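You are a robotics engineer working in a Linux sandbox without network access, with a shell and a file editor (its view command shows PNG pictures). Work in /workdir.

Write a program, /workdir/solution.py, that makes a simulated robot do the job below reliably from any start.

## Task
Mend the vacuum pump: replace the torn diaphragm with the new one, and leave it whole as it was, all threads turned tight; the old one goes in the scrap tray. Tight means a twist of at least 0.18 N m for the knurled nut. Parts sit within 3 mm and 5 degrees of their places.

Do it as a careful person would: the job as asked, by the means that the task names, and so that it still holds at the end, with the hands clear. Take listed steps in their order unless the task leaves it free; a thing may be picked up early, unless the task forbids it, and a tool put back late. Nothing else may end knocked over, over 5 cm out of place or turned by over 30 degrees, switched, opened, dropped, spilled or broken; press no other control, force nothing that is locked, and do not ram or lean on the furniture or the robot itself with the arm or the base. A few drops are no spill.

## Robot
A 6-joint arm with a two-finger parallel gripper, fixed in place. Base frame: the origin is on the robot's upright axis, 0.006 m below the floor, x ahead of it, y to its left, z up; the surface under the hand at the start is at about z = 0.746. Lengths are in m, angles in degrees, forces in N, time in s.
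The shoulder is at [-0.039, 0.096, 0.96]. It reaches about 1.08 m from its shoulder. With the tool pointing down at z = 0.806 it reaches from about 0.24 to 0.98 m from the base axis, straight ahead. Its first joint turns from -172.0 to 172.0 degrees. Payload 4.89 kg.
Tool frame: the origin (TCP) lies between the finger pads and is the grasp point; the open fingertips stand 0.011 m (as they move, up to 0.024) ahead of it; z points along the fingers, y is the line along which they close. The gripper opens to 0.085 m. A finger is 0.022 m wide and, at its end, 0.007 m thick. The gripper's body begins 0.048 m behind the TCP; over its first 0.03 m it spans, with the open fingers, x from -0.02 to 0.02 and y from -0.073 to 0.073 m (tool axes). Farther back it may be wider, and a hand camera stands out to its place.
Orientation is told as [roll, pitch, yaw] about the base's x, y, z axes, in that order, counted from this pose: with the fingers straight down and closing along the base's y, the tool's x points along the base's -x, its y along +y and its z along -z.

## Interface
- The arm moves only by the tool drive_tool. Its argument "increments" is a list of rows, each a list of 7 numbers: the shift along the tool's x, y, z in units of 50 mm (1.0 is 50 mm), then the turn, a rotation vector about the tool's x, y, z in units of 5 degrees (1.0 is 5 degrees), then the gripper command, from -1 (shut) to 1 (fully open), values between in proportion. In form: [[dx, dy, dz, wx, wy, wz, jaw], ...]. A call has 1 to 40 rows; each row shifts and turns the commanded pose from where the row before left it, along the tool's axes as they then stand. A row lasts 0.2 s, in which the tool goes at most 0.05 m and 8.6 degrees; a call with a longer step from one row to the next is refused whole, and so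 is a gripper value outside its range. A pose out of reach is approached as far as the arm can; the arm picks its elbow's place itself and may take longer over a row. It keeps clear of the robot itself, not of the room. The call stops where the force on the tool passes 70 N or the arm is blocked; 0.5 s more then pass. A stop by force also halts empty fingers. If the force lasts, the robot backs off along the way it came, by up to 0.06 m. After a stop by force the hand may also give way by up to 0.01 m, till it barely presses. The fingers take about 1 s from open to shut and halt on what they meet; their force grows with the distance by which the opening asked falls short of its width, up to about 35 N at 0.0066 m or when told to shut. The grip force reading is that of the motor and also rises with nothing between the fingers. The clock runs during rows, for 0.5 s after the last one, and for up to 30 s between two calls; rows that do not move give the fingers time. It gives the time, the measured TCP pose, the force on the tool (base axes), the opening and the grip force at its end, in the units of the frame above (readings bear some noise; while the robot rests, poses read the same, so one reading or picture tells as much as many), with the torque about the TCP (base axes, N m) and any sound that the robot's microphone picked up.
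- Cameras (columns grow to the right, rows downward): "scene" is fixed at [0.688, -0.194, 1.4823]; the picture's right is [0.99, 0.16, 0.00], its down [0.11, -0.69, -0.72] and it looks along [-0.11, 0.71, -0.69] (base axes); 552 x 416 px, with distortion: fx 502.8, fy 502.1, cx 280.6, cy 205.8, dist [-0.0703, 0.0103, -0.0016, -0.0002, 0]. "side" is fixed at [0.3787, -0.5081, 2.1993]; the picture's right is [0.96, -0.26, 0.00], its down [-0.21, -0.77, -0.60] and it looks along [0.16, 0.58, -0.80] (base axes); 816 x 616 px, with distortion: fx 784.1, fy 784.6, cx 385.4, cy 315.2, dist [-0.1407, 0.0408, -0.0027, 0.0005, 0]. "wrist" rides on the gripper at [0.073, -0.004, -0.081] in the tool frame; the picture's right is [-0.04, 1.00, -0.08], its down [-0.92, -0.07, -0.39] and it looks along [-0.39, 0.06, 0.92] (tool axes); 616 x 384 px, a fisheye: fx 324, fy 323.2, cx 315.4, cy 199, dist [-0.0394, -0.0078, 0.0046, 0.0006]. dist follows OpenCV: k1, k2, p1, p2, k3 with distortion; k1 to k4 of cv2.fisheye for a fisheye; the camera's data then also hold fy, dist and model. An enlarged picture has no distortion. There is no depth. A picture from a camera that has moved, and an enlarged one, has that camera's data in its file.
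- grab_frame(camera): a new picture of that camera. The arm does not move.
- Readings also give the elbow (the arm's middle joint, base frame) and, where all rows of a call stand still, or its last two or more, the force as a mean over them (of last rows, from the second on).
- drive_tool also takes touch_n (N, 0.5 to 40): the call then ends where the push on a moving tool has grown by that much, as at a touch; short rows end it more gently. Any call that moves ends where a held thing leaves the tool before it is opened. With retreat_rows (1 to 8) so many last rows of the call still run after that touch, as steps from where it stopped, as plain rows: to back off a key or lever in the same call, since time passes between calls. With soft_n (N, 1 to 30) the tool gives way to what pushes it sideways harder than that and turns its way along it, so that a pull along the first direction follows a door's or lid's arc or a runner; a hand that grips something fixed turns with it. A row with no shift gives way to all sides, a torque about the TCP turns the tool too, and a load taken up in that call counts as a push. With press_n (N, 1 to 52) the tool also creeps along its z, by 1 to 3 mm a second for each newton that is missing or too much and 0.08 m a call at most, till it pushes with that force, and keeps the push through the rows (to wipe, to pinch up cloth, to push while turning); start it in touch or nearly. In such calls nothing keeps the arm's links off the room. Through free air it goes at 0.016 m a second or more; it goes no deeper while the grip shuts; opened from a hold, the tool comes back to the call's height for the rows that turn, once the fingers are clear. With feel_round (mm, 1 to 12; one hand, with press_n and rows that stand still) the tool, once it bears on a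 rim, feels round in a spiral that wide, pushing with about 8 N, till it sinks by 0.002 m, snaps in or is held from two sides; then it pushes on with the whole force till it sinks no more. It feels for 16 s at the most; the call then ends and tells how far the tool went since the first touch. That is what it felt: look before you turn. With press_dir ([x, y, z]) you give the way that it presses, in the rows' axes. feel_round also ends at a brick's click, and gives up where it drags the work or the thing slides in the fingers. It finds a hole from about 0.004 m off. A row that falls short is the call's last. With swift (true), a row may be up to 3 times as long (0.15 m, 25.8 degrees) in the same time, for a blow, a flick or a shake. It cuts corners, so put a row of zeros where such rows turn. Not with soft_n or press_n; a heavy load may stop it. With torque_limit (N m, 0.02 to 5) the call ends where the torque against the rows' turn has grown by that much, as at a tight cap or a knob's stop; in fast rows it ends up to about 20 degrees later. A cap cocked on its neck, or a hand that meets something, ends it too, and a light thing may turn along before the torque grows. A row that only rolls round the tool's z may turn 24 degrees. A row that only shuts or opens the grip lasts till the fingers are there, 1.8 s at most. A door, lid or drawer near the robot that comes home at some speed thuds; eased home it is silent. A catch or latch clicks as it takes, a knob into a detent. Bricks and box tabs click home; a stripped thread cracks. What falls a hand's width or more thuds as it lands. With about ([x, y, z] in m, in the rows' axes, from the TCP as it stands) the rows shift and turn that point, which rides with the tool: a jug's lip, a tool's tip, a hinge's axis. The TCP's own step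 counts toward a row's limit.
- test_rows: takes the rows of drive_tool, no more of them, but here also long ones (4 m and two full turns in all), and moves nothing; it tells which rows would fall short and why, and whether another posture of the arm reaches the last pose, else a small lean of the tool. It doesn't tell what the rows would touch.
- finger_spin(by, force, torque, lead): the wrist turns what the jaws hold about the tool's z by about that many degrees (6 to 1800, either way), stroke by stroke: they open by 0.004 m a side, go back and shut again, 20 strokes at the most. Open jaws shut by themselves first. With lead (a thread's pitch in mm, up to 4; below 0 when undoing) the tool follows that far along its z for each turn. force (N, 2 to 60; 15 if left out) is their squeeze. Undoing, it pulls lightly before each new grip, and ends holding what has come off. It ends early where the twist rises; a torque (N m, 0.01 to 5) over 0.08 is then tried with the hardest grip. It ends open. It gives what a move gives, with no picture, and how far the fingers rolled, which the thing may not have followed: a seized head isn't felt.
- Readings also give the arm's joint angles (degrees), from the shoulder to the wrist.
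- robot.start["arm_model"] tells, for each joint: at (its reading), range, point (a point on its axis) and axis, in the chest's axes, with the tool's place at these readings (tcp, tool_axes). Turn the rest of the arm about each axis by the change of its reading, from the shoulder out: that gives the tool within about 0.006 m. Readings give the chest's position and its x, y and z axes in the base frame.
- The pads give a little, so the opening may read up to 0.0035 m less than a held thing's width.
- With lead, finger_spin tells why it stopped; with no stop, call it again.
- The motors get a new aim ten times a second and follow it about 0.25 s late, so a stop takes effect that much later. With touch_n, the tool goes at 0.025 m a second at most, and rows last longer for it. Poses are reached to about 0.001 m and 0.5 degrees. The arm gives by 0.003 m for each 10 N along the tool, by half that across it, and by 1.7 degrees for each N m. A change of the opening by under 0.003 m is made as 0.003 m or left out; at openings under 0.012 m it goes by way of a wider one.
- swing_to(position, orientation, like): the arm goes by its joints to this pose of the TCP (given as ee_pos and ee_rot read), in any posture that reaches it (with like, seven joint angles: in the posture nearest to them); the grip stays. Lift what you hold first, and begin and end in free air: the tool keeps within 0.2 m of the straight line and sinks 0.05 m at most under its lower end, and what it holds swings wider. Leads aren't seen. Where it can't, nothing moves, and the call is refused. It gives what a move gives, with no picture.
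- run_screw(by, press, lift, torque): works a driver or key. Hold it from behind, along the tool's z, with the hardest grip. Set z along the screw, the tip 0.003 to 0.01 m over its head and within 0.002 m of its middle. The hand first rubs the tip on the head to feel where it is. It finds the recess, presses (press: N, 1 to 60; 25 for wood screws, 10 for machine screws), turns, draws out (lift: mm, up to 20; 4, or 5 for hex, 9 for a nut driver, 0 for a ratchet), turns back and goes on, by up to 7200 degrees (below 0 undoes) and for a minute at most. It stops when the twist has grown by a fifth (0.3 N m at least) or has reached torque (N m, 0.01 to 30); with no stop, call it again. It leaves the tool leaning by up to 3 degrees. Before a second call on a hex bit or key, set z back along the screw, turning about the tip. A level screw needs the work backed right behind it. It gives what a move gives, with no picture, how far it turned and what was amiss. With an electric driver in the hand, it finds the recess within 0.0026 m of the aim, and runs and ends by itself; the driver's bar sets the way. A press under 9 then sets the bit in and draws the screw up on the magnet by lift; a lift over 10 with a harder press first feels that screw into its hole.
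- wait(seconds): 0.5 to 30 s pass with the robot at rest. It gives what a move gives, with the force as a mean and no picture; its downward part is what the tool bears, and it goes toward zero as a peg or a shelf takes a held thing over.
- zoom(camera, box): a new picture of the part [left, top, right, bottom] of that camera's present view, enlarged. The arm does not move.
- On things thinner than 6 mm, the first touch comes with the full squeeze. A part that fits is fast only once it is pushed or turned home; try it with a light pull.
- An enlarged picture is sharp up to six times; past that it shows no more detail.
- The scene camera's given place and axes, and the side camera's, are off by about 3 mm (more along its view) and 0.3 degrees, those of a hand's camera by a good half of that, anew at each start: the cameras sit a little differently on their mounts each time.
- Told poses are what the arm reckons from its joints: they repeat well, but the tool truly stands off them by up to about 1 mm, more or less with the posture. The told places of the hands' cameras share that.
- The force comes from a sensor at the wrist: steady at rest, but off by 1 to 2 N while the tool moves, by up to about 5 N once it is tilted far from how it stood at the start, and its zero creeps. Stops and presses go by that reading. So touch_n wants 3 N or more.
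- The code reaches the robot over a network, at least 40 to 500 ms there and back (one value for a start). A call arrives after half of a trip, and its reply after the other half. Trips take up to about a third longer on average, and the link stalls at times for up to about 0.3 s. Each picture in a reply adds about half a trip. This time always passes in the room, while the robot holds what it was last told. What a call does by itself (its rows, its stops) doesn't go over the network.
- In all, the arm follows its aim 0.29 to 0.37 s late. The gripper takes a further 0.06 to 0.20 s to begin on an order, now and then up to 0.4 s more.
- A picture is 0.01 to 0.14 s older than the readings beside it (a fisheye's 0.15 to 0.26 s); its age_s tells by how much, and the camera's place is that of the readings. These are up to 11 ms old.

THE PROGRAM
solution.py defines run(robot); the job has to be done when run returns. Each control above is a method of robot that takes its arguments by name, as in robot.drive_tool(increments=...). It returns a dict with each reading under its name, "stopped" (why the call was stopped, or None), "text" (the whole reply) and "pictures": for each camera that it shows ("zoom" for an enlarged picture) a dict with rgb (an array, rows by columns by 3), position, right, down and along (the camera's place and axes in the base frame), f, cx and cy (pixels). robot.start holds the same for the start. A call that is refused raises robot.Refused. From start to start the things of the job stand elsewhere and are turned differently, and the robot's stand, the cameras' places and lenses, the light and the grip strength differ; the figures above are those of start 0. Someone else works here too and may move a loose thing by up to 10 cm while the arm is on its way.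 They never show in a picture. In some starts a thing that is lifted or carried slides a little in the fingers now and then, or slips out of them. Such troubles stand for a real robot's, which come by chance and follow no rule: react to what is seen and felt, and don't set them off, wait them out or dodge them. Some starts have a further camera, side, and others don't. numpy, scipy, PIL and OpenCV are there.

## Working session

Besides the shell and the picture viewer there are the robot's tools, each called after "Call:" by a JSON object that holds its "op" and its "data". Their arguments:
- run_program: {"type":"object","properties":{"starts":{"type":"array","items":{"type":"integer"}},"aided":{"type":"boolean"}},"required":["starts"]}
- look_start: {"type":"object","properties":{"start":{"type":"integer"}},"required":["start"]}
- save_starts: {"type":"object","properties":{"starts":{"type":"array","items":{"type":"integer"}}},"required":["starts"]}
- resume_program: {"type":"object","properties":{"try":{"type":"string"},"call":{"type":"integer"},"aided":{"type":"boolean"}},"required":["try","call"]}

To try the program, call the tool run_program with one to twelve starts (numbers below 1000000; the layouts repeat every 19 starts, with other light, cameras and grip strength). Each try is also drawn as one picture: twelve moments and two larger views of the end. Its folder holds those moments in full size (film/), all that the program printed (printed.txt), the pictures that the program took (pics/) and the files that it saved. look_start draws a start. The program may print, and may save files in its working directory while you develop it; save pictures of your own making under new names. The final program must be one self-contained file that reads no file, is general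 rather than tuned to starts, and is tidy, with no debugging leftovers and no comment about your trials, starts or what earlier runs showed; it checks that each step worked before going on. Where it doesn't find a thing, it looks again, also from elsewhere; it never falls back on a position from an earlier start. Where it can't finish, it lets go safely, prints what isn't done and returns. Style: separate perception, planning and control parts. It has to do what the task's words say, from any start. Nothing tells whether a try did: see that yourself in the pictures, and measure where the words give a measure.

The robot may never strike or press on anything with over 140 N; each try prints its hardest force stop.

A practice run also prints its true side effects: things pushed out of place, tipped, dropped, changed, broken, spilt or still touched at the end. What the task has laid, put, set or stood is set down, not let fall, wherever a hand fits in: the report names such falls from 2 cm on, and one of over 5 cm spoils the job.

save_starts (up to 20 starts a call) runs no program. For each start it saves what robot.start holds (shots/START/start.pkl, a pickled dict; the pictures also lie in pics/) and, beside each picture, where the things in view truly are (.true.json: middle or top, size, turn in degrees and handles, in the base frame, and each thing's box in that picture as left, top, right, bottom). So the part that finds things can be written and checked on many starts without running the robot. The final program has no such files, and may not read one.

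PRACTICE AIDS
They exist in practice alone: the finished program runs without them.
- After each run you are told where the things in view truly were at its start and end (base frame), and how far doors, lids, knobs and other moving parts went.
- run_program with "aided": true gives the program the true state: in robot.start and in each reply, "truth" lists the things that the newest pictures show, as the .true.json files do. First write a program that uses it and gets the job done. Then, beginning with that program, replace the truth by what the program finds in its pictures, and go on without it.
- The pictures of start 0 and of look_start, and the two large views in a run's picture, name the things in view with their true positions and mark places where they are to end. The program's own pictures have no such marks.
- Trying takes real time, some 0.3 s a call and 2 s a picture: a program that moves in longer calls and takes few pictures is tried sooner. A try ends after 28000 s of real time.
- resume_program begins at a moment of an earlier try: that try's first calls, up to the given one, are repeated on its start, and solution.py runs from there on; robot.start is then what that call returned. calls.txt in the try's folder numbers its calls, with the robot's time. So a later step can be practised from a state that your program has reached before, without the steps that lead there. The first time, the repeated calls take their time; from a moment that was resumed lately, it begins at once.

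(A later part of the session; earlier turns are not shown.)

```bash
cd /workdir && cat src/6_control.py; cat dev/lg.sh; cat dev/sum.sh
```

```text
# ======================================================================================
# Control
# ======================================================================================

WIDEST = 0.085
BRISK, SLOW, GENTLE = 0.035, 0.004, 0.0016      # metres in one row
SWING = 8.0                                     # degrees in one row
STILL = np.zeros(6)
PITCH = 1.0                 # of the studs' thread, in millimetres
TIGHTENING, PROOF = 0.42, 0.25      # the twist that nuts are given, and tested with, in N m


class Hand:
    """Moves the gripper by steps from where it reads, and keeps track of what it holds."""

    def __init__(self, robot):
        self.robot, self.reading = robot, robot.start
        self.gap = self.opening     # the opening asked for
        self.load = None            # the body held, in the tool's frame
        self.load_width = 0.0

    @property
    def pose(self):
        turned = Rotation.from_euler("xyz", self.reading["ee_rot"], degrees=True).as_matrix()
        return Pose(np.array(self.reading["ee_pos"], float), turned @ POINTING_DOWN)

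    @property
    def opening(self):
        return self.reading["opening"]

    @property
    def twist(self):
        return self.reading["torque"][2]

    @property
    def stop(self):
        return self.reading["stopped"] or ""

    @property
    def carried(self):
        return self.load.moved(self.pose @ self.load.pose)

    def drive(self, steps, **limits):
        """Run the steps until one is stopped."""
        jaw = float(np.clip(2 * self.gap / WIDEST - 1, -1, 1))
        rows = [[*map(float, step), jaw] for step in steps]
        for first in range(0, len(rows), 40):
            self.reading = self.robot.drive_tool(increments=rows[first:first + 40], **limits)
            if self.load and (self.opening < 0.4 * self.load_width or "left the tool" in self.stop):
                body, self.load = self.carried, None
                raise Dropped(body)
            if self.stop:
                break

    def spin_to(self, goal):
        """The turn about the upright that reaches a pose and keeps the wrist within its range."""
        swing = wrap(heading(goal.position) - heading(self.pose.position))
        wrist = self.reading["joint angles"][-1] + swing
        return wrist - wrap(wrist - (tool_yaw(goal) - tool_yaw(self.pose)))

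    def steps_to(self, goal, stride):
        start, spin = self.pose, self.spin_to(goal)
        shift = goal.position - start.position
        lean = turn_vector((turn(UP, spin) @ start.axes).T @ goal.axes)
        count = int(max(length(shift) / stride, (abs(spin) + length(lean)) / SWING)) + 1
        poses = [Pose(start.position + share * shift,
                      turn(UP, share * spin) @ start.axes @ turn(lean, share))
                 for share in np.linspace(0, 1, count + 1)]
        steps = [before.inverse() @ after for before, after in zip(poses, poses[1:])]
        return [[*step.position / 0.05, *turn_vector(step.axes) / 5] for step in steps]

    def move(self, goal, stride=BRISK, **limits):
        """Go straight through free air and come to rest."""
        self.drive([*self.steps_to(goal, stride), STILL, STILL], **limits)
        if self.stop:
            raise Mishap(f"the arm was stopped ({self.stop})")

    def creep(self, goal, stride=SLOW):
        """Move where something might be in the way, ready to stop at a touch."""
        self.move(goal, stride, touch_n=10.0)

    def rise(self, height, stride=BRISK):
        self.move(self.pose.shifted(height * UP), stride)

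    def travel(self, goal, height):
        """Go to a pose; unless it is close by, up to the height first, then over and down."""
        low = goal.position[2] < height - 0.005
        if apart(goal.position, self.pose.position) > 0.025 or misfit(self.pose, goal)[1] > 10:
            if self.pose.position[2] < height - 0.005:
                self.move(self.pose.at_height(height))
            if low:
                self.move(goal.at_height(height))
        (self.creep if low else self.move)(goal)

    def settle(self, goal):
        """Take out what is left of the way to a pose."""
        for _ in range(4):
            off, askew = misfit(self.pose, goal)
            if apart(self.pose.position, goal.position) < 0.45 * MM and off < 1.5 * MM and askew < 0.6:
                return
            self.move(goal)
        if misfit(self.pose, goal)[0] > 3 * MM:
            raise Mishap("the arm does not reach there")

    def feel_to(self, goal, force=4.0, stride=GENTLE):
        """Go straight to a pose; tells whether something was met, twice over, on the way."""
        left = np.inf
        for _ in range(6):
            self.drive(self.steps_to(goal, stride), touch_n=force)
            before, left = left, self.pose.position[2] - goal.position[2]
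            if not self.stop or before - left < 0.7 * MM:
                break
            stride = GENTLE
        return bool(self.stop)

    def feel_down(self, z, stride=GENTLE):
        return self.feel_to(self.pose.at_height(z), stride=stride)

    def feel_in(self):
        """Feel round for the hole or the stud under the load, and push the load on."""
        self.drive([STILL] * 3, press_n=10, feel_round=3)

    def drag(self, shift):
        """Slide along what is under the fingertips."""
        self.drive([STILL] * 3 + self.steps_to(self.pose.shifted(shift), GENTLE), press_n=8)

    def open(self, gap):
        if self.load or abs(gap - self.opening) > 3 * MM:
            self.gap, self.load = gap, None
            self.drive([STILL])

    def grip(self, body, width):
        self.gap = 0.0
        self.drive([STILL])
        if not width - 5 * MM < self.opening < width + 3 * MM:
            raise Mishap("the fingers did not close on it")
        self.load, self.load_width = body.moved(self.pose.inverse() @ body.pose), width

    def spin(self, stud, direction, torque):
        """Centre the hand on a stud and give its nut a run of strokes, on (1) or off (-1)."""
        self.settle(Pose(at_height(stud, self.pose.position[2]), hand_down(tool_yaw(self.pose))))
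        self.reading = self.robot.finger_spin(by=1800 * direction, lead=PITCH * direction,
                                              force=25, torque=torque)
        self.gap, self.load = self.opening, None

    def unscrew(self, stud):
        """Turn a nut until it comes off in the fingers."""
        for _ in range(7):
            self.spin(stud, -1, 1.0)
            if "come off" in self.stop:
                return
        raise Mishap("it does not come off its thread")

    def screw_on(self, stud):
        """Turn a nut until the twist has risen."""
        for _ in range(4):
            self.spin(stud, 1, TIGHTENING)
            if "torque asked" in self.stop or "too hard" in self.stop:
                return
        raise Mishap("it does not run down its thread")

    def stands_twist(self):
        """Turn on in small steps; tells whether the nut bears the test twist with the hand at rest."""
        gap, self.gap, slack = self.gap, 0.0, self.twist
        self.drive([STILL])
        for _ in range(35):
            self.drive([[0, 0, 0, 0, 0, 0.4], STILL, STILL])
            twist = self.twist - slack
            if twist >= PROOF:
                break
        self.open(gap)
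        return twist >= PROOF


#!/bin/bash
# lg.sh run from-pattern [n]
grep -v '^  ' runs/$1/printed.txt | awk "/$2/{f=1} f" | grep -v '^# near' | sed -e 's/ moved \[[^]]*\]//' -e 's/; trying again//' -e 's/^# \([a-z_]*\) [0-9.]*s/\1/' | cut -c1-${4:-190} | head -${3:-30}
#!/bin/bash
# sum.sh batch
echo "heard:"; grep -ho 'heard: [a-z, ]*' runs/$1_*/printed.txt | sort | uniq -c | tr '\n' ' '; echo
echo "proof:"; grep -h '^# stands' runs/$1_*/printed.txt | awk '{print $4,$7}' | tr '\n' ' '; echo
for p in 'nut' 'head' 'torn diaphragm' 'new diaphragm'; do echo -n "near $p: "; grep -h "^# near.*$p" runs/$1_*/printed.txt | awk '{print $NF}' | sort -n | head -12 | tr '\n' ' '; echo; done
echo -n "load sup: "; grep -h '^# fit_load' runs/$1_*/printed.txt | awk '{print $5}' | sort -n | head -8 | tr '\n' ' '; echo
echo -n "feel_in: "; grep -c 'feel_r' runs/$1_*/printed.txt | sed 's/.*start//; s/.printed.txt//' | tr '\n' ' '; echo
echo -n "spins: "; grep -c ' finger ' runs/$1_*/printed.txt | sed 's/.*start//; s/.printed.txt//' | tr '\n' ' '; echo
echo -n "inspect NONE: "; grep -c 'inspect.*NONE' runs/$1_*/printed.txt | sed 's/.*start//; s/.printed.txt//' | tr '\n' ' '; echo
echo -n "max |F|: "; cat runs/$1_*/printed.txt | grep -o ' F [-0-9.]* [-0-9.]* [-0-9.]*' | awk '{print sqrt($2*$2+$3*$3+$4*$4)}' | sort -rn | head -6 | tr '\n' ' '; echo
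```

```bash
cd /workdir && dev/lg.sh 021_start115 'pump head back' 90 200
```

```text
===== putting the pump head back call 204 t 756.8
inspect pump head [0.45, -0.1726, 0.7608] home [107.2, -167.4, -30.4] tilt 180.0 
# pick pump head  lean 0 yaw -1.0 room 37.9
lower short 0.4
inspect pump head [0.5038, -0.2628, 0.761] home [198.5, -115.6, -30.3] tilt 179.7 
# pick pump head turning lean -28.0 yaw -119.0 room 19.3
lower short 0.9
inspect pump head [0.4977, -0.2742, 0.7797] home [209.9, -121.9, -11.5] tilt 90.3 
# pick pump head turning lean -28.0 yaw -118.0 room 60.7
lower short 0.7
around (np.float64(398.0), 0.72, [0.502, -0.265, 0.75], 1.0) TRUE []
inspect pump head [0.5022, -0.2645, 0.7385] home [200.2, -117.2, -52.8] tilt 0.6 
# pick pump head  lean 0 yaw 62.0 room 89.8
fit_load sup 0.81 fits 103 shift [0.1, 0.5, 0.1] at [-0.2, 0.2, 25.3] axis [-0.2, 0.2] 
lower short 29.8
fit_load sup 0.8 fits 1 shift [0.1, 0.3, 0.3] at [-0.1, 0.5, 25.6] axis [-0.0, 0.3] 
lower short 30.2
!! pump head: it does not go into its place
lower short -0.2
inspect pump head [0.4512, -0.1736, 0.7385] home [108.3, -166.3, -52.7] tilt 0.1 
# pick pump head  lean 0 yaw -90.0 room 71.8
fit_load sup 0.8 fits 5 shift [0.0, -0.4, -0.2] at [0.3, 0.2, 24.9] axis [-0.3, -0.1] 
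lower short 30.7
fit_load sup 0.81 fits 1 shift [0.2, 0.4, 0.3] at [0.5, 0.6, 25.2] axis [-0.5, -0.1] 
lower short 30.0
!! pump head: it does not go into its place
lower short 0.3
around (np.float64(302.0), 0.67, [0.449, -0.174, 0.75], 180.0) TRUE []
inspect pump head [0.4494, -0.1739, 0.7612] home [108.5, -168.1, -30.1] tilt 180.0 
# pick pump head  lean 0 yaw -90.0 room 81.4
lower short 0.6
inspect pump head [0.5042, -0.2636, 0.7609] home [199.3, -115.2, -30.4] tilt 179.9 
# pick pump head turning lean -28.0 yaw -118.0 room 19.7
lower short 0.5
inspect pump head [0.4984, -0.2745, 0.7801] home [210.1, -121.3, -11.1] tilt 90.2 
# pick pump head turning lean -28.0 yaw -118.0 room 60.7
lower short 1.0
around (np.float64(393.0), 0.69, [0.504, -0.264, 0.75], 0.0) TRUE []
inspect pump head [0.5039, -0.264, 0.7384] home [199.8, -115.5, -52.9] tilt 0.0 
# pick pump head  lean 0 yaw 63.0 room 87.7
fit_load sup 0.8 fits 250 shift [-0.3, 0.6, 0.0] at [-0.0, 0.5, 24.8] axis [0.0, -0.1] 
lower short -0.7
inspect pump head [0.6156, -0.0623, 0.7904] home [0.5, 0.4, -0.8] tilt 0.1 
===== screwing the first nut on call 469 t 1539.6
inspect hose-side nut [0.4297, -0.0384, 0.7382] home [-59.0, -192.4, -75.4] tilt 0.3 
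# pick hose-side nut  lean 0 yaw -1.0 room 34.7
fit_load sup 0.92 fits 9 shift [0.2, -0.1, -0.3] at [-0.2, 0.3, 29.5] axis [-0.0, -0.3] 
lower short -1.9
inspect hose-side nut [0.6233, -0.0938, 0.8133] home [0.4, 0.0, -0.3] tilt 0.0 
===== screwing the second nut on call 506 t 1751.0
inspect motor-side nut [0.4874, -0.0654, 0.7377] home [32.6, -127.8, -75.9] tilt 0.2 
# pick motor-side nut  lean 0 yaw -1.0 room 67.3
fit_load sup 0.89 fits 9 shift [0.2, 0.5, -0.7] at [-0.2, 0.5, 28.9] axis [-0.1, -0.1] 
lower short -2.2
inspect motor-side nut [0.6149, -0.0304, 0.8135] home [0.2, 0.4, -0.1] tilt 0.0 
===== testing that the first nut is tight call 538 t 1954.2
inspect hose-side nut [0.6236, -0.0938, 0.8122] home [0.5, 0.3, -1.4] tilt 0.0 
stands_twist True [0.12, 0.25, 0.33, -0.01]
inspect hose-side nut [0.6235, -0.0937, 0.8124] home [0.3, 0.2, -1.2] tilt 0.0 
===== testing that the second nut is tight call 564 t 2000.6
inspect motor-side nut [0.6149, -0.0302, 0.8139] home [0.0, 0.4, 0.3] tilt 0.0 
stands_twist True [0.13, 0.2, 0.41, -0.01]
inspect motor-side nut [0.6151, -0.0305, 0.813] home [0.3, 0.6, -0.6] tilt 0.0 
===== seeing that the torn diaphragm is still in the tray call 590 t 2047.4
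inspect torn diaphragm [0.7064, -0.204, 0.7422] home [144.0, 88.2, -42.5] tilt 0.1 
!! The pump is mended.
t 2066.9 calls 599 pump head: it does not go into its place | pump head: it does not go into its place | The pump is mended.
```

```bash
cd /workdir && dev/lg.sh 021_start115 'taking the pump head off' 14 200; grep -n 'near.*head' runs/021_start115/printed.txt | cut -c1-220; ls runs/021_start115; ls runs/021_start115/pics | wc -l; cat src/2_shapes.py; cat dev/wrap.py
```

```text
===== taking the pump head off call 105 t 514.1
around (np.float64(325.0), 0.78, [0.615, -0.062, 0.802], 180.0) TRUE []
inspect pump head [0.6154, -0.0618, 0.8133] home [-0.0, 0.2, 22.0] tilt 180.0 
# pick pump head  lean 0 yaw -90.0 room 14.2
lower short 0.2
inspect pump head [0.4501, -0.1726, 0.7609] home [107.3, -167.4, -30.4] tilt 180.0 
===== putting the torn diaphragm in the scrap tray call 132 t 599.1
inspect torn diaphragm [0.6155, -0.0621, 0.785] home [0.2, 0.3, 0.3] tilt 0.0 
# pick torn diaphragm  lean 0 yaw -31.0 room 2.9
lower short 1.2
inspect torn diaphragm [0.7066, -0.2039, 0.7426] home [143.9, 88.4, -42.2] tilt 0.1 
===== seating the new diaphragm call 174 t 687.3
around (np.float64(294.0), 0.68, [0.582, -0.171, 0.747], 0.0) TRUE []
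inspect new diaphragm [0.5823, -0.1711, 0.7384] home [108.5, -35.2, -46.3] tilt 0.0 
138:# near 0.2s pump head 285.0 0.68
161:# near 0.2s pump head 369.0 0.71
259:# near 0.2s pump head 438.0 0.8
292:# near 0.2s pump head 407.0 0.75
324:# near 0.2s pump head 476.0 0.84
346:# near 0.2s pump head 228.0 0.59
405:# near 0.2s pump head 341.0 0.74
467:# near 0.2s pump head 286.0 0.7
492:# near 0.2s pump head 378.0 0.7
517:# near 0.2s pump head 538.0 0.86
542:# near 0.2s pump head 236.0 0.62
567:# near 0.2s pump head 429.0 0.89
calls.txt
cases.pkl
film
film.png
pics
printed.txt
rec.pkl
solution.py
164
# The pump's own frame: on the bench under the diaphragm, x from the motor to the hose barbs.
STUDS = ((-34.0, 0.0), (34.0, 8.0))
SEAT_Z, DECK_Z, TOP_Z, STUD_Z = 50.0, 57.0, 81.0, 92.0
TRAY_FLOOR, TRAY_RIM = 4.0, 23.0

CASTINGS = (Box((-125, 75), (-45, 45), (0, 3)), Box((-45, 45), (-26, 26), (11, DECK_Z)),
            Cylinder((-101, 0, 33), (-45, 0, 33), 18))
PUMP = Shape(
    (*CASTINGS, *(post(x, y, (DECK_Z, STUD_Z), 2.3) for x, y in STUDS)),
    (ring((0, 0, DECK_Z), 21.5),))
WHOLE_PUMP = Shape(
    (*CASTINGS, Box((-45, 45), (-26, 26), (DECK_Z, TOP_Z)),
     *(post(x, y, (TOP_Z + 11, TOP_Z + 22), 12.25) for x, y in STUDS)))
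HEAD = Shape(
    (Box((-45, 45), (-26, 26), (0, 24)),
     *(Cylinder((44, y, 12), (61, y, 12), 3.0) for y in (-13, 13))),
    tuple(ring((x, y, z), 3.6) for x, y in STUDS for z in (0, 24)))
NUT = Shape(
    (post(0, 0, (0, 12), 6.8), post(0, 0, (10.5, 22), 12.15)),
    tuple(ring((0, 0, z), 3.8) for z in (0, 22)))
DIAPHRAGM = Shape(
    (post(0, 0, (0, 6.8), 20), post(0, 0, (5, 19.3), 7)),
    (ring((0, 0, 6.8), 17),))


def tip_reach(opening):
    """How far the fingertips stand ahead of the TCP."""
    return 0.024 - 0.013 * (max(opening - 0.010, 0) / 0.075) ** 2


@lru_cache(maxsize=8)
def hand_shape(opening):
    """Palm, wrist, camera, fingers and knuckles."""
    gap, tip = opening / MM / 2, tip_reach(opening) / MM
    solids = [Box((-20, 20), (-45 - 0.7 * gap, 45 + 0.7 * gap), (-80, -48)),
              post(0, 0, (-170, -78), 45), post(0, 0, (-300, -170), 62),
              Box((35, 105), (-25, 25), (-125, -85))]
    for side in (-1, 1):
        solids += [Box((-11.5, 11.5), (side * gap, side * (gap + 8)), (tip - 39, tip)),
                   Box((-9, 9), (side * gap, side * (gap + 15)), (tip - 39, tip - 6)),
                   Box((-20, 20), (side * gap, side * (gap + 36)), (-50, tip - 36))]
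    return Shape(tuple(solids))


def hand_body(pose, opening):
    return Body(hand_shape(opening), pose)




# ---------------- dev wrapper
import pickle, time as _time, traceback, builtins
_notes=[]
def note(*a):
    s=' '.join(map(str,a)); _notes.append(s); builtins.print('!!',s)
print=note
def log(*a): builtins.print(*a)
def r1(v,k=1): return np.round(np.asarray(v,float),k).tolist()
class Tap:
    def __init__(s,robot,replay=()):
        s.r=robot; s.Refused=robot.Refused; s.replay=list(replay); s.rec=[]; s.truth=[]; s.n=0
        s.start=s.unpack(s.replay.pop(0)[2]) if s.replay else robot.start
        s.keep('start',{},s.start); s.clock=0; s.hook=None
    def unpack(s,o):
        o=dict(o); o['pictures']={k:dict(p,rgb=cv2.imdecode(p['rgb'],1)) for k,p in o.get('pictures',{}).items()}; return o
    def keep(s,name,k,o):
        o=dict(o); o['pictures']={c:dict(p,rgb=cv2.imencode('.png',p['rgb'])[1]) for c,p in o.get('pictures',{}).items()}
        s.rec.append((name,k,o))
    def __getattr__(s,name):
        def call(**k):
            s.n+=1
            if s.replay:
                n,_,o=s.replay.pop(0); assert n==name,(n,name,s.n); o=s.unpack(o)
            else: o=getattr(s.r,name)(**k)
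            s.keep(name,k,o)
            if o.get('truth') is not None: s.truth=o['truth']
            if 'ee_pos' in o:
                s.clock=o['clock']
                skip=('chest','elbow','joint','clock','ee_','force','torque','opening','grip_force','mean force')
                log('  %d'%s.n,name[:6],len(k.get('increments',())),*['%s=%s'%(a[:6],b) for a,b in k.items() if a!='increments'],'t',o['clock'],*o['ee_pos'],'R',*o['ee_rot'],'F',*o['force'],'Tz',o['torque'][2],'op',o['opening'],o['grip_force'],'j6',o['joint angles'][-1],' ; '.join(l for l in o['text'].split('\n') if not l.startswith(skip)).replace('the force on the tool changed by as much as was asked; the commanded pose now lies on the row\'s line, as far along as the tool got','TOUCH')[:260])
            else: log('  %d'%s.n,name,*k.values())
            return o
        return call
_tap=None
def _true(body):
    key={id(NUT):'nut',id(HEAD):'head',id(DIAPHRAGM):'diaph'}[id(body.shape)]
    c=body.at(8,0,12) if body.shape is HEAD else body.at(0,0,11 if body.shape is NUT else 10)
    T=[t for t in _tap.truth if key in t['name'] and 'centre' in t]
    if not T: return ''
    t=min(T,key=lambda t:length(np.array(t['centre'])-c))
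    return 'err %s true tilt %s'%(r1((c-t['centre'])*1000),t.get('tilt'))
def _spy(owner,name,after):
    get=(lambda n:owner[n]) if isinstance(owner,dict) else (lambda n:getattr(owner,n))
    f=get(name)
    def g(*a,**k):
        t=_time.process_time(); r=f(*a,**k); log('#',name,'%.1fs'%(_time.process_time()-t),*after(r,*a,**k)); return r
    if isinstance(owner,dict): owner[name]=g
    else: setattr(owner,name,g)
_last={}
_fe=fit_edges
def fit_edges(*a,**k):
    r=_fe(*a,**k); _last['sup']=r[1].support; _last['n']=_last.get('n',0)+1; return r
def _sup():
    n=_last.get('n'); _last['n']=0; return 'sup %s fits %s'%(r1(_last.get('sup',0),2),n)
G=globals()
_spy(G,'pump_candidates',lambda r,*a:[])
_spy(G,'confirm_pump',lambda r,*a:[_sup()])
_spy(G,'gauge_pump',lambda r,*a:[r1(r[0].position,4),r1(r[0].yaw),r1(r[0].scale*1000,3),r1(r[1].position*1000),r1(turn_vector(r[1].axes),2),_sup()])
_cases=[]
def _b(b): return b and ({id(NUT):'NUT',id(HEAD):'HEAD',id(DIAPHRAGM):'DIAPHRAGM',id(PUMP):'PUMP'}.get(id(b.shape)) or tuple(2*b.shape.outline.max(0)[:2]),b.position,b.pose.axes,b.scale)
def _ar(r,f,centre,radius):
    B=f.bench; T=[t for t in _tap.truth if f.part.name.split()[-1] in t['name']]
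    _cases.append(dict(calls=[i for i,c in enumerate(_tap.rec) if c[0]=='zoom'][-2:],corr=(_rep.eyes.correction.position,_rep.eyes.correction.axes),part=f.part.name,centre=centre,radius=radius,pump=_b(B.pump),tray=_b(B.tray),
        parts=[(_b(p.body),p.lost) for p in (*B.nuts,B.head,B.torn,B.new)],truth=T,found=[(m,_b(b),s) for m,b,s in r]))
    return [(m,r1(s,2),r1(b.middle,3),r1(b.tilt,0)) for m,b,s in r[:3]]+['TRUE',[(t['centre'],t['tilt']) for t in T]]
_spy(PartFinder,'around',_ar)
_spy(PartFinder,'near',lambda r,s,g:[s.part.name,r.merit,r1(r.support,2)])
_spy(G,'fit_load',lambda r,v,tool,load:[_sup()]+(['shift',r1((r.position-load.position)*1000),'at',r1(r.position*1000),'axis',r1(np.degrees(r.pose.axes[:2,2])),_true(r.moved(tool@r.pose))] if r else ['NONE']))
_spy(Eyes,'raise_camera',lambda r,s,d:[r1(d*1000)])
_spy(Repair,'inspect',lambda r,s,p,g:[p.name]+([r1(r.position,4),'moved',r1((r.position-g.position)*1000),'home',r1(p.home.pose.local(r.position)*1000),'tilt',r1(r.tilt),_true(r)] if r else ['NONE']))
_pick=Repair.pick
def _pk(s,p,g=None):
    g2=g or s.planner.best_grasp(p,p.body); log('# pick',p.name,'turning' if g else '','lean',g2.lean,'yaw',r1(wrap(tool_yaw(g2.pose)-s.planner.facing),0),'room',r1(1000*s.planner.clearance(g2.pose,g2.opening,p)))
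    return _pick(s,p,g2)
Repair.pick=_pk
_spy(Hand,'stands_twist',lambda r,s:[r,[o['torque'][2] for n,k,o in _tap.rec[-4:]]])
_spy(Repair,'lower',lambda r,*a:['short',r1(r*1000)])
_spy(Repair,'draw_out',lambda r,s,p,g:[p.name])
_spy(Repair,'survey',lambda r,s:[r1(s.bench.tray.position,3),r1(s.bench.new.body.position,3)])
_steps=Repair.steps
def _st(s):
    global _rep; _rep=s
    for n,f in _steps(s):
        def g(n=n,f=f): log('=====',n,'call',_tap.n,'t',_tap.clock); return f()
        yield n,g
Repair.steps=_st
_run=run
REPLAY=None
def run(robot):
    global _tap
    _tap=Tap(robot,pickle.load(open(REPLAY[0],'rb'))[:REPLAY[1]+1] if REPLAY else ())
    try: _run(_tap)
    except Exception: note(traceback.format_exc()[-900:])
    pickle.dump(_tap.rec,open('rec.pkl','wb')); pickle.dump(_cases,open('cases.pkl','wb'))
    log(' '*3000); log('t',_tap.clock,'calls',_tap.n,' | '.join(n.replace('; trying again','').replace(': it slipped out of the fingers',' fell')[:150 if 'Traceback' not in n and 'File' not in n else 900] for n in _notes)[-900:])
```

```bash
cd /workdir && cat src/4_finders.py
```

```text
def is_blue(rgb, ratio=1.5):
    return rgb[..., 2] + 5 > ratio * (rgb[..., 0] + 5)


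def is_red(rgb, ratio=1.65):
    return rgb[..., 0] + 5 > ratio * (rgb[..., 1] + 5)


def has_colour(view, body, colour):
    inner = body.middle + 0.7 * (body.outline - body.middle)
    inner = inner[view.sees(inner)]
    if len(inner) < 10:
        return False
    rgb = np.median(sample(view.rgb, view.project(inner)), axis=0)
    grey = not is_blue(rgb, 1.25) and not is_red(rgb)
    return {"blue": is_blue(rgb, 1.25), "brown": is_red(rgb, 1.15), "steel": grey,
            "black": rgb.mean() < 0.7 * view.brightness}[colour]


def match_pump(plan, guess, radius):
    """The best match of the whole pump near a guess, either way round and in any size."""
    return strongest(
        plan.match(Body(WHOLE_PUMP, Pose(guess.position, turn(UP, guess.yaw + back + yaw)),
                        size * MM), radius)
        for back, yaw, size in product((0, 180), (-6, -3, 0, 3, 6), (0.9, 0.95, 1, 1.05, 1.1)))


def pump_candidates(view):
    """Places within the arm's reach that look like the pump, the likeliest first."""
    ahead = np.array([0.3, 0.0, BENCH_Z])
    plan = Plan(view, ahead, 1.15, 3 * MM)
    spots = [spot for spot in grid(ahead, 0.9, 0.13)
             if 0.35 < length(spot[:2]) < 1.0 and view.shows(view.project(spot), 25)]
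    rough = [plan.match(Body(WHOLE_PUMP, Pose(spot, turn(UP, yaw))), 0.075)
             for spot in spots for yaw in range(0, 360, 10)]
    fine = [match_pump(plan, fit.body, 0.04) for fit in distinct(rough, 0.08)[:8]]
    return [fit.body for fit in distinct(fine, 0.12)]


def confirm_pump(view, guess):
    """The pump as an enlarged picture shows it near the guess, or None."""
    rough = match_pump(Plan(view, guess.middle, 0.25, 1.5 * MM), guess, 0.05)
    fit = refine([view], rough.body, 4 * MM, grow=0.03)
    return fit.body if fit.support > LIKELY else None


def fit_pump(views, guess):
    """Fit the assembled pump and the hand camera's mounting to pictures from several sides."""
    def arrange(values):
        pump = nudged(replace(guess, shape=PUMP), values)
        nuts = [pump.carrying(NUT, x, y, TOP_Z + slack)
                for (x, y), slack in zip(STUDS, values[7:9])]
        return [pump, pump.carrying(HEAD, z=DECK_Z), *nuts]

    def remount(values):
        return Pose(values[9:12], turn(values[12:15]))

    spread = [5 * MM, 5 * MM, 20 * MM, 0, 0, 3, 0.03, 2, 2, 2 * MM, 2 * MM, 3 * MM, 0.3, 0.3, 0.3]
    values, fit = fit_edges(views, arrange, spread, 5 * MM, remount=remount)
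    return fit, remount(values)


def gauge_pump(views, guess):
    """The pump and the camera's correction; the first picture leaves the guess's distance open."""
    sight = guess.position - views[0].camera.position
    fit, correction = max((fit_pump(views, nudged(guess, [*(share * sight), 0, 0, 0, share]))
                           for share in (-0.05, -0.025, 0, 0.025, 0.05)),
                          key=lambda result: result[0].merit)
    if fit.support < LIKELY:
        raise Mishap("its shape does not fit the pictures")
    return fit.body, correction


def tray_shape(wide, deep):
    x, y, wall = wide / 2, deep / 2, 4
    return Shape((Box((-x, x), (-y, y), (0, TRAY_FLOOR)),
                  *(Box((side * x, side * (x - wall)), (-y, y), (0, TRAY_RIM)) for side in (-1, 1)),
                  *(Box((-x, x), (side * y, side * (y - wall)), (0, TRAY_RIM)) for side in (-1, 1))))


def trays_in(view, centre, radius):
    """Red rectangles of a tray's size."""
    plan = Plan(view, centre + TRAY_RIM * MM * UP, radius, 2 * MM)
    rectangles = [cv2.minAreaRect((patch[:, :2] / MM).astype(np.float32))
                  for patch in plan.blobs(is_red(plan.rgb), 0.025)]
    return [Body(tray_shape(*sides), Pose(at_height(MM * np.array(middle), centre[2]), turn(UP, yaw)))
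            for middle, sides, yaw in rectangles if 65 < min(sides) and max(sides) < 165]


def blue_discs_in(view, pump, radius):
    """Blue patches of a diaphragm's size, other than the pump's blue plate."""
    plan = Plan(view, pump.at(0, 0, 7), radius, 2 * MM)
    disc = pump.carrying(DIAPHRAGM)
    return [disc.lying(np.eye(3), at_height(patch.mean(axis=0), pump.position[2]))
            for patch in plan.blobs(is_blue(plan.rgb), 0.018)
            if 0.026 < np.ptp(patch, axis=0).max() < 0.075
            and pump.distance(patch.mean(axis=0)) > 0.012]


def agreed(sightings, tolerance):
    """Bodies that two or more pictures put in one place; printed ones shift with the viewpoint."""
    def votes(body):
        return sum(any(apart(body.position, other.position) < tolerance for other in bodies)
                   for bodies in sightings)

    fits = [Fit(votes(body), body) for bodies in reversed(sightings) for body in bodies]
    return [fit.body for fit in distinct(fits, 2 * tolerance) if fit.merit > 1]


def bare_bench(view, centre):
    """Points of the bench that the picture shows empty, and how far the bare top reaches round each."""
    plan = Plan(view, centre, 0.4, 3 * MM)
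    shade = np.log(cv2.GaussianBlur(plan.rgb, (0, 0), 0.8) + 12)
    slope = np.hypot(*(length(cv2.Sobel(shade, cv2.CV_32F, *order, scale=1 / 8))
                       for order in ((1, 0), (0, 1))))
    labels, _ = ndimage.label(ndimage.binary_opening(plan.seen & (slope < 0.045), iterations=3))
    near = (labels > 0) & (length(plan.points - centre) < 0.22)
    if not near.any():
        raise Trouble("no bare bench is in view")
    smooth = labels == np.bincount(labels[near]).argmax()
    shaded = ndimage.binary_fill_holes(smooth) & (labels == 0) & (slope < 0.085) & plan.seen
    bare = smooth | shaded
    return plan.points[bare], plan.cell * ndimage.distance_transform_edt(bare)[bare]


@dataclass(eq=False)
class Part:
    name: str
    colour: str
    home: Body              # its place in the assembled pump
    body: Body              # where it was last seen, put or lost
    lost: bool = False
    settled: bool = False   # last set down by the hand, not fallen
    tight: bool = False
    missed: list = field(default_factory=list)      # grasps that did not get hold of it

    @property
    def over_home(self):
        return apart(self.body.middle, self.home.middle) < 2.5 * MM and self.body.tilt < 8

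    @property
    def at_home(self):
        turned = self.body.shape is HEAD and abs(wrap(self.body.yaw - self.home.yaw)) > 4
        raised = self.body.position[2] - self.home.position[2] > 2 * MM
        return self.over_home and self.body.tilt < 4 and not turned and not raised


class Bench:
    """What is known to be on the bench."""

    def __init__(self, pump):
        def fitted(name, colour, body):
            return Part(name, colour, body, body)

        self.pump, self.z = pump, pump.position[2]
        self.nuts = [fitted(f"{side} nut", "steel", pump.carrying(NUT, x, y, TOP_Z))
                     for side, (x, y) in zip(("motor-side", "hose-side"), STUDS)]
        self.head = fitted("pump head", "black", pump.carrying(HEAD, z=DECK_Z))
        self.torn = fitted("torn diaphragm", "brown", pump.carrying(DIAPHRAGM, z=SEAT_Z))
        self.new = Part("new diaphragm", "blue", self.torn.home, None)
        self.tray = None
        self.bare_spots, self.bare_reach = np.zeros((0, 3)), np.zeros(0)

    def bodies(self, but=None):
        parts = [part.body for part in (*self.nuts, self.head, self.torn, self.new)
                 if part is not but and not part.lost]
        return [body for body in (self.pump, self.tray, *parts) if body is not None]

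    def floors(self, part, centre, radius):
        """The level tops round a point on which a part may lie, each a centre and a radius."""
        tops = [self.pump.at(0, 0, DECK_Z)]
        if part is not self.head:
            tops = [self.head.body.top] + tops * (not self.head.at_home)
        tops.append(self.tray.top)
        return [(at_height(centre, self.z), radius),
                *((top, 0.05) for top in tops if apart(centre, top) < radius + 0.05)]

    def bears(self, part, body):
        """Whether a part could lie so: neither floating nor sunk into something."""
        over_bench = body.foot[2] - self.z
        gap = min(other.distance(body.outline).min() for other in self.bodies(part))
        return over_bench > -3 * MM and gap > -10 * MM and (over_bench < 6 * MM or gap < 3 * MM)

    def in_tray(self, part):
        limits = self.tray.shape.outline.max(axis=0) - [12, 12, 0]
        return bool(np.all(np.abs(self.tray.local(part.body.middle)) < limits))


def attitudes(*ways):
    """Each way is an axis, a lean about it, and the step between yaws that look different."""
    return [turn(UP, yaw) @ turn(axis, lean) for axis, lean, step in ways for yaw in range(0, 360, step)]


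LYING = {HEAD: attitudes((Y, 0, 8), (Y, 180, 10), (Y, -90, 15), (X, 90, 10), (X, -90, 10)),
         NUT: attitudes((Y, 0, 360), (Y, 180, 360), (Y, 90, 20), (Y, 65, 20)),
         DIAPHRAGM: attitudes((Y, 0, 360), (Y, 180, 360), (Y, 138, 20), (Y, 25, 40), (Y, 90, 20))}
PROPPED = {HEAD: attitudes(*((axis, quarter + lean, 12) for axis, quarter, lean
                             in product((X, Y), (0, 90, 180, 270), (22, 45, 68)))),
           NUT: attitudes(*((Y, lean, 20) for lean in (22, 45, 112, 135, 158))),
           DIAPHRAGM: attitudes(*((Y, lean, 20) for lean in (45, 68, 112, 160)))}


class PartFinder:
    """Looks for one part in two pictures of the same place taken from different sides."""

    def __init__(self, views, bench, part):
        self.bench, self.part, self.others = bench, part, bench.bodies(part)
        self.views = [view.without(self.others) for view in views]
        self.size = part.home.radius

    def plans(self, centre, radius):
        cell = max(self.size / 40, 0.8 * MM)
        return [Plan(view, centre, radius + 3 * self.size, cell) for view in self.views]

    def coloured(self, body):
        return any(has_colour(view, body, self.part.colour) for view in self.views)

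    def confirm(self, guess):
        """Fit a rough pose to both pictures at once."""
        fit = refine(self.views, guess, 2 * MM, self.others, rise=4 * MM)
        if fit.support > 0.7 * FAINT:
            leaning = refine(self.views, fit.body, 2 * MM, self.others, rise=4 * MM, lean=6.0)
            if leaning.support > fit.support + 0.1:
                fit = leaning
        possible = self.coloured(fit.body) and self.bench.bears(self.part, fit.body)
        return fit if possible and fit.support > FAINT else Fit(-np.inf, fit.body)

    def near(self, guess):
        """The part, if it lies just as guessed or only a little to one side."""
        return strongest(self.confirm(plan.match(guess, 0.02, self.others).body)
                         for plan in self.plans(guess.middle, 0.02))

    def places(self, centre, radius):
        """Spots round a point where a picture shows something like the part; its plan comes first."""
        body, spacing = self.part.home, 0.04 + self.size
        for floor, reach in self.bench.floors(self.part, centre, radius):
            for plan, other in permutations(self.plans(floor + 0.012 * UP, reach)):
                rough = [plan.match(body.lying(axes, spot), 0.6 * spacing)
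                         for spot, axes in product(grid(floor, reach, spacing), LYING[body.shape])]
                found = [fit.body for fit in distinct(rough, self.size) if self.coloured(fit.body)]
                for rough in found[:4 if reach > 0.1 else 2]:
                    yield at_height(rough.middle, floor[2]), plan, other

    def guesses(self, ways, spot, plan, other):
        """The best matches at a spot, each also at the distance that the other picture gives it."""
        eye, other_eye = plan.view.camera.position, other.view.camera.position
        matches = [plan.match(self.part.home.lying(axes, spot), self.size, self.others) for axes in ways]
        for _, body, _ in distinct(matches, 21, turned_apart)[:8]:
            yield body
            sights = np.column_stack([body.middle - eye,
                                      other.match(body, self.size, self.others).body.middle - other_eye])
            shift = np.linalg.lstsq(sights, other_eye - body.middle, rcond=None)[0][0] * sights[:, 0]
            if length(shift) > 3 * MM:
                yield body.shifted(shift)

    def around(self, centre, radius):
        """The part's likely poses round a point, however it lies, the best first."""
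        home, places = self.part.home, list(self.places(centre, radius))
        fits = [self.confirm(home.shifted(rise * MM * UP)) for rise in (0, 4, 8, 12)]
        for ways in (LYING[home.shape], PROPPED[home.shape]):
            fits += [self.confirm(guess) for place in places for guess in self.guesses(ways, *place)]
            if strongest(fits).support > CERTAIN:
                break
        return [fit for fit in distinct(fits, self.size) if fit.support > FAINT]


def fit_load(view, tool, load):
    """Where a held part sits now, in the tool's frame; it can slide and swing between the pads."""
    def fit_from(start):
        def arrange(values):
            body = nudged(start, values)
            return [body.moved(tool @ body.pose)]

        return fit_edges([view], arrange, [3 * MM, MM, 1.5 * MM, 0.3, 1.8, 0.5, 0], 3 * MM)[1]

    fit = fit_from(load)
    if fit.support < CERTAIN:
        fit = strongest(fit_from(nudged(load, [x * MM, 0, z * MM, 0, swing, 0, 0]))
                        for x, z, swing in product((0, -5, 5), (0, 5), (0, -12, 12)))
    return fit.body.moved(tool.inverse() @ fit.body.pose) if fit.support > LIKELY else None


class Eyes:
    """Takes the pictures, and knows how the camera sits on the hand."""

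    def __init__(self, robot, hand):
        self.robot, self.hand = robot, hand
        self.lenses = {name: View(picture) for name, picture in robot.start["pictures"].items()}
        self.fixed = sorted(set(self.lenses) - {"wrist"})
        self.mount = hand.pose.inverse() @ self.lenses["wrist"].camera
        self.correction = Pose(np.zeros(3), np.eye(3))

    def view(self, camera, picture):
        if camera in self.fixed:
            return View(picture)
        return View(picture, self.correction, [hand_body(self.hand.pose, self.hand.opening)])

    def frame(self, camera="wrist"):
        return self.view(camera, self.robot.grab_frame(camera=camera)["pictures"][camera])

    def close_up(self, point, radius, camera="wrist"):
        lens = self.lenses[camera]
        place = lens.camera if camera in self.fixed else self.hand.pose @ self.mount
        half = lens.focal[0] * np.arctan(radius / length(point - place.position))
        half = min(half, lens.size.min() / 2 - 2)
        middle = np.clip(lens.project(point, place), half, lens.size - half)
        box = [int(edge) for edge in (*(middle - half), *(middle + half))]
        return self.view(camera, self.robot.zoom(camera=camera, box=box)["pictures"]["zoom"])

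    def raise_camera(self, rise):
        """Take the hand camera to sit that much farther back from the fingertips."""
        self.correction = self.correction.shifted(-rise * self.mount.axes[2])
```

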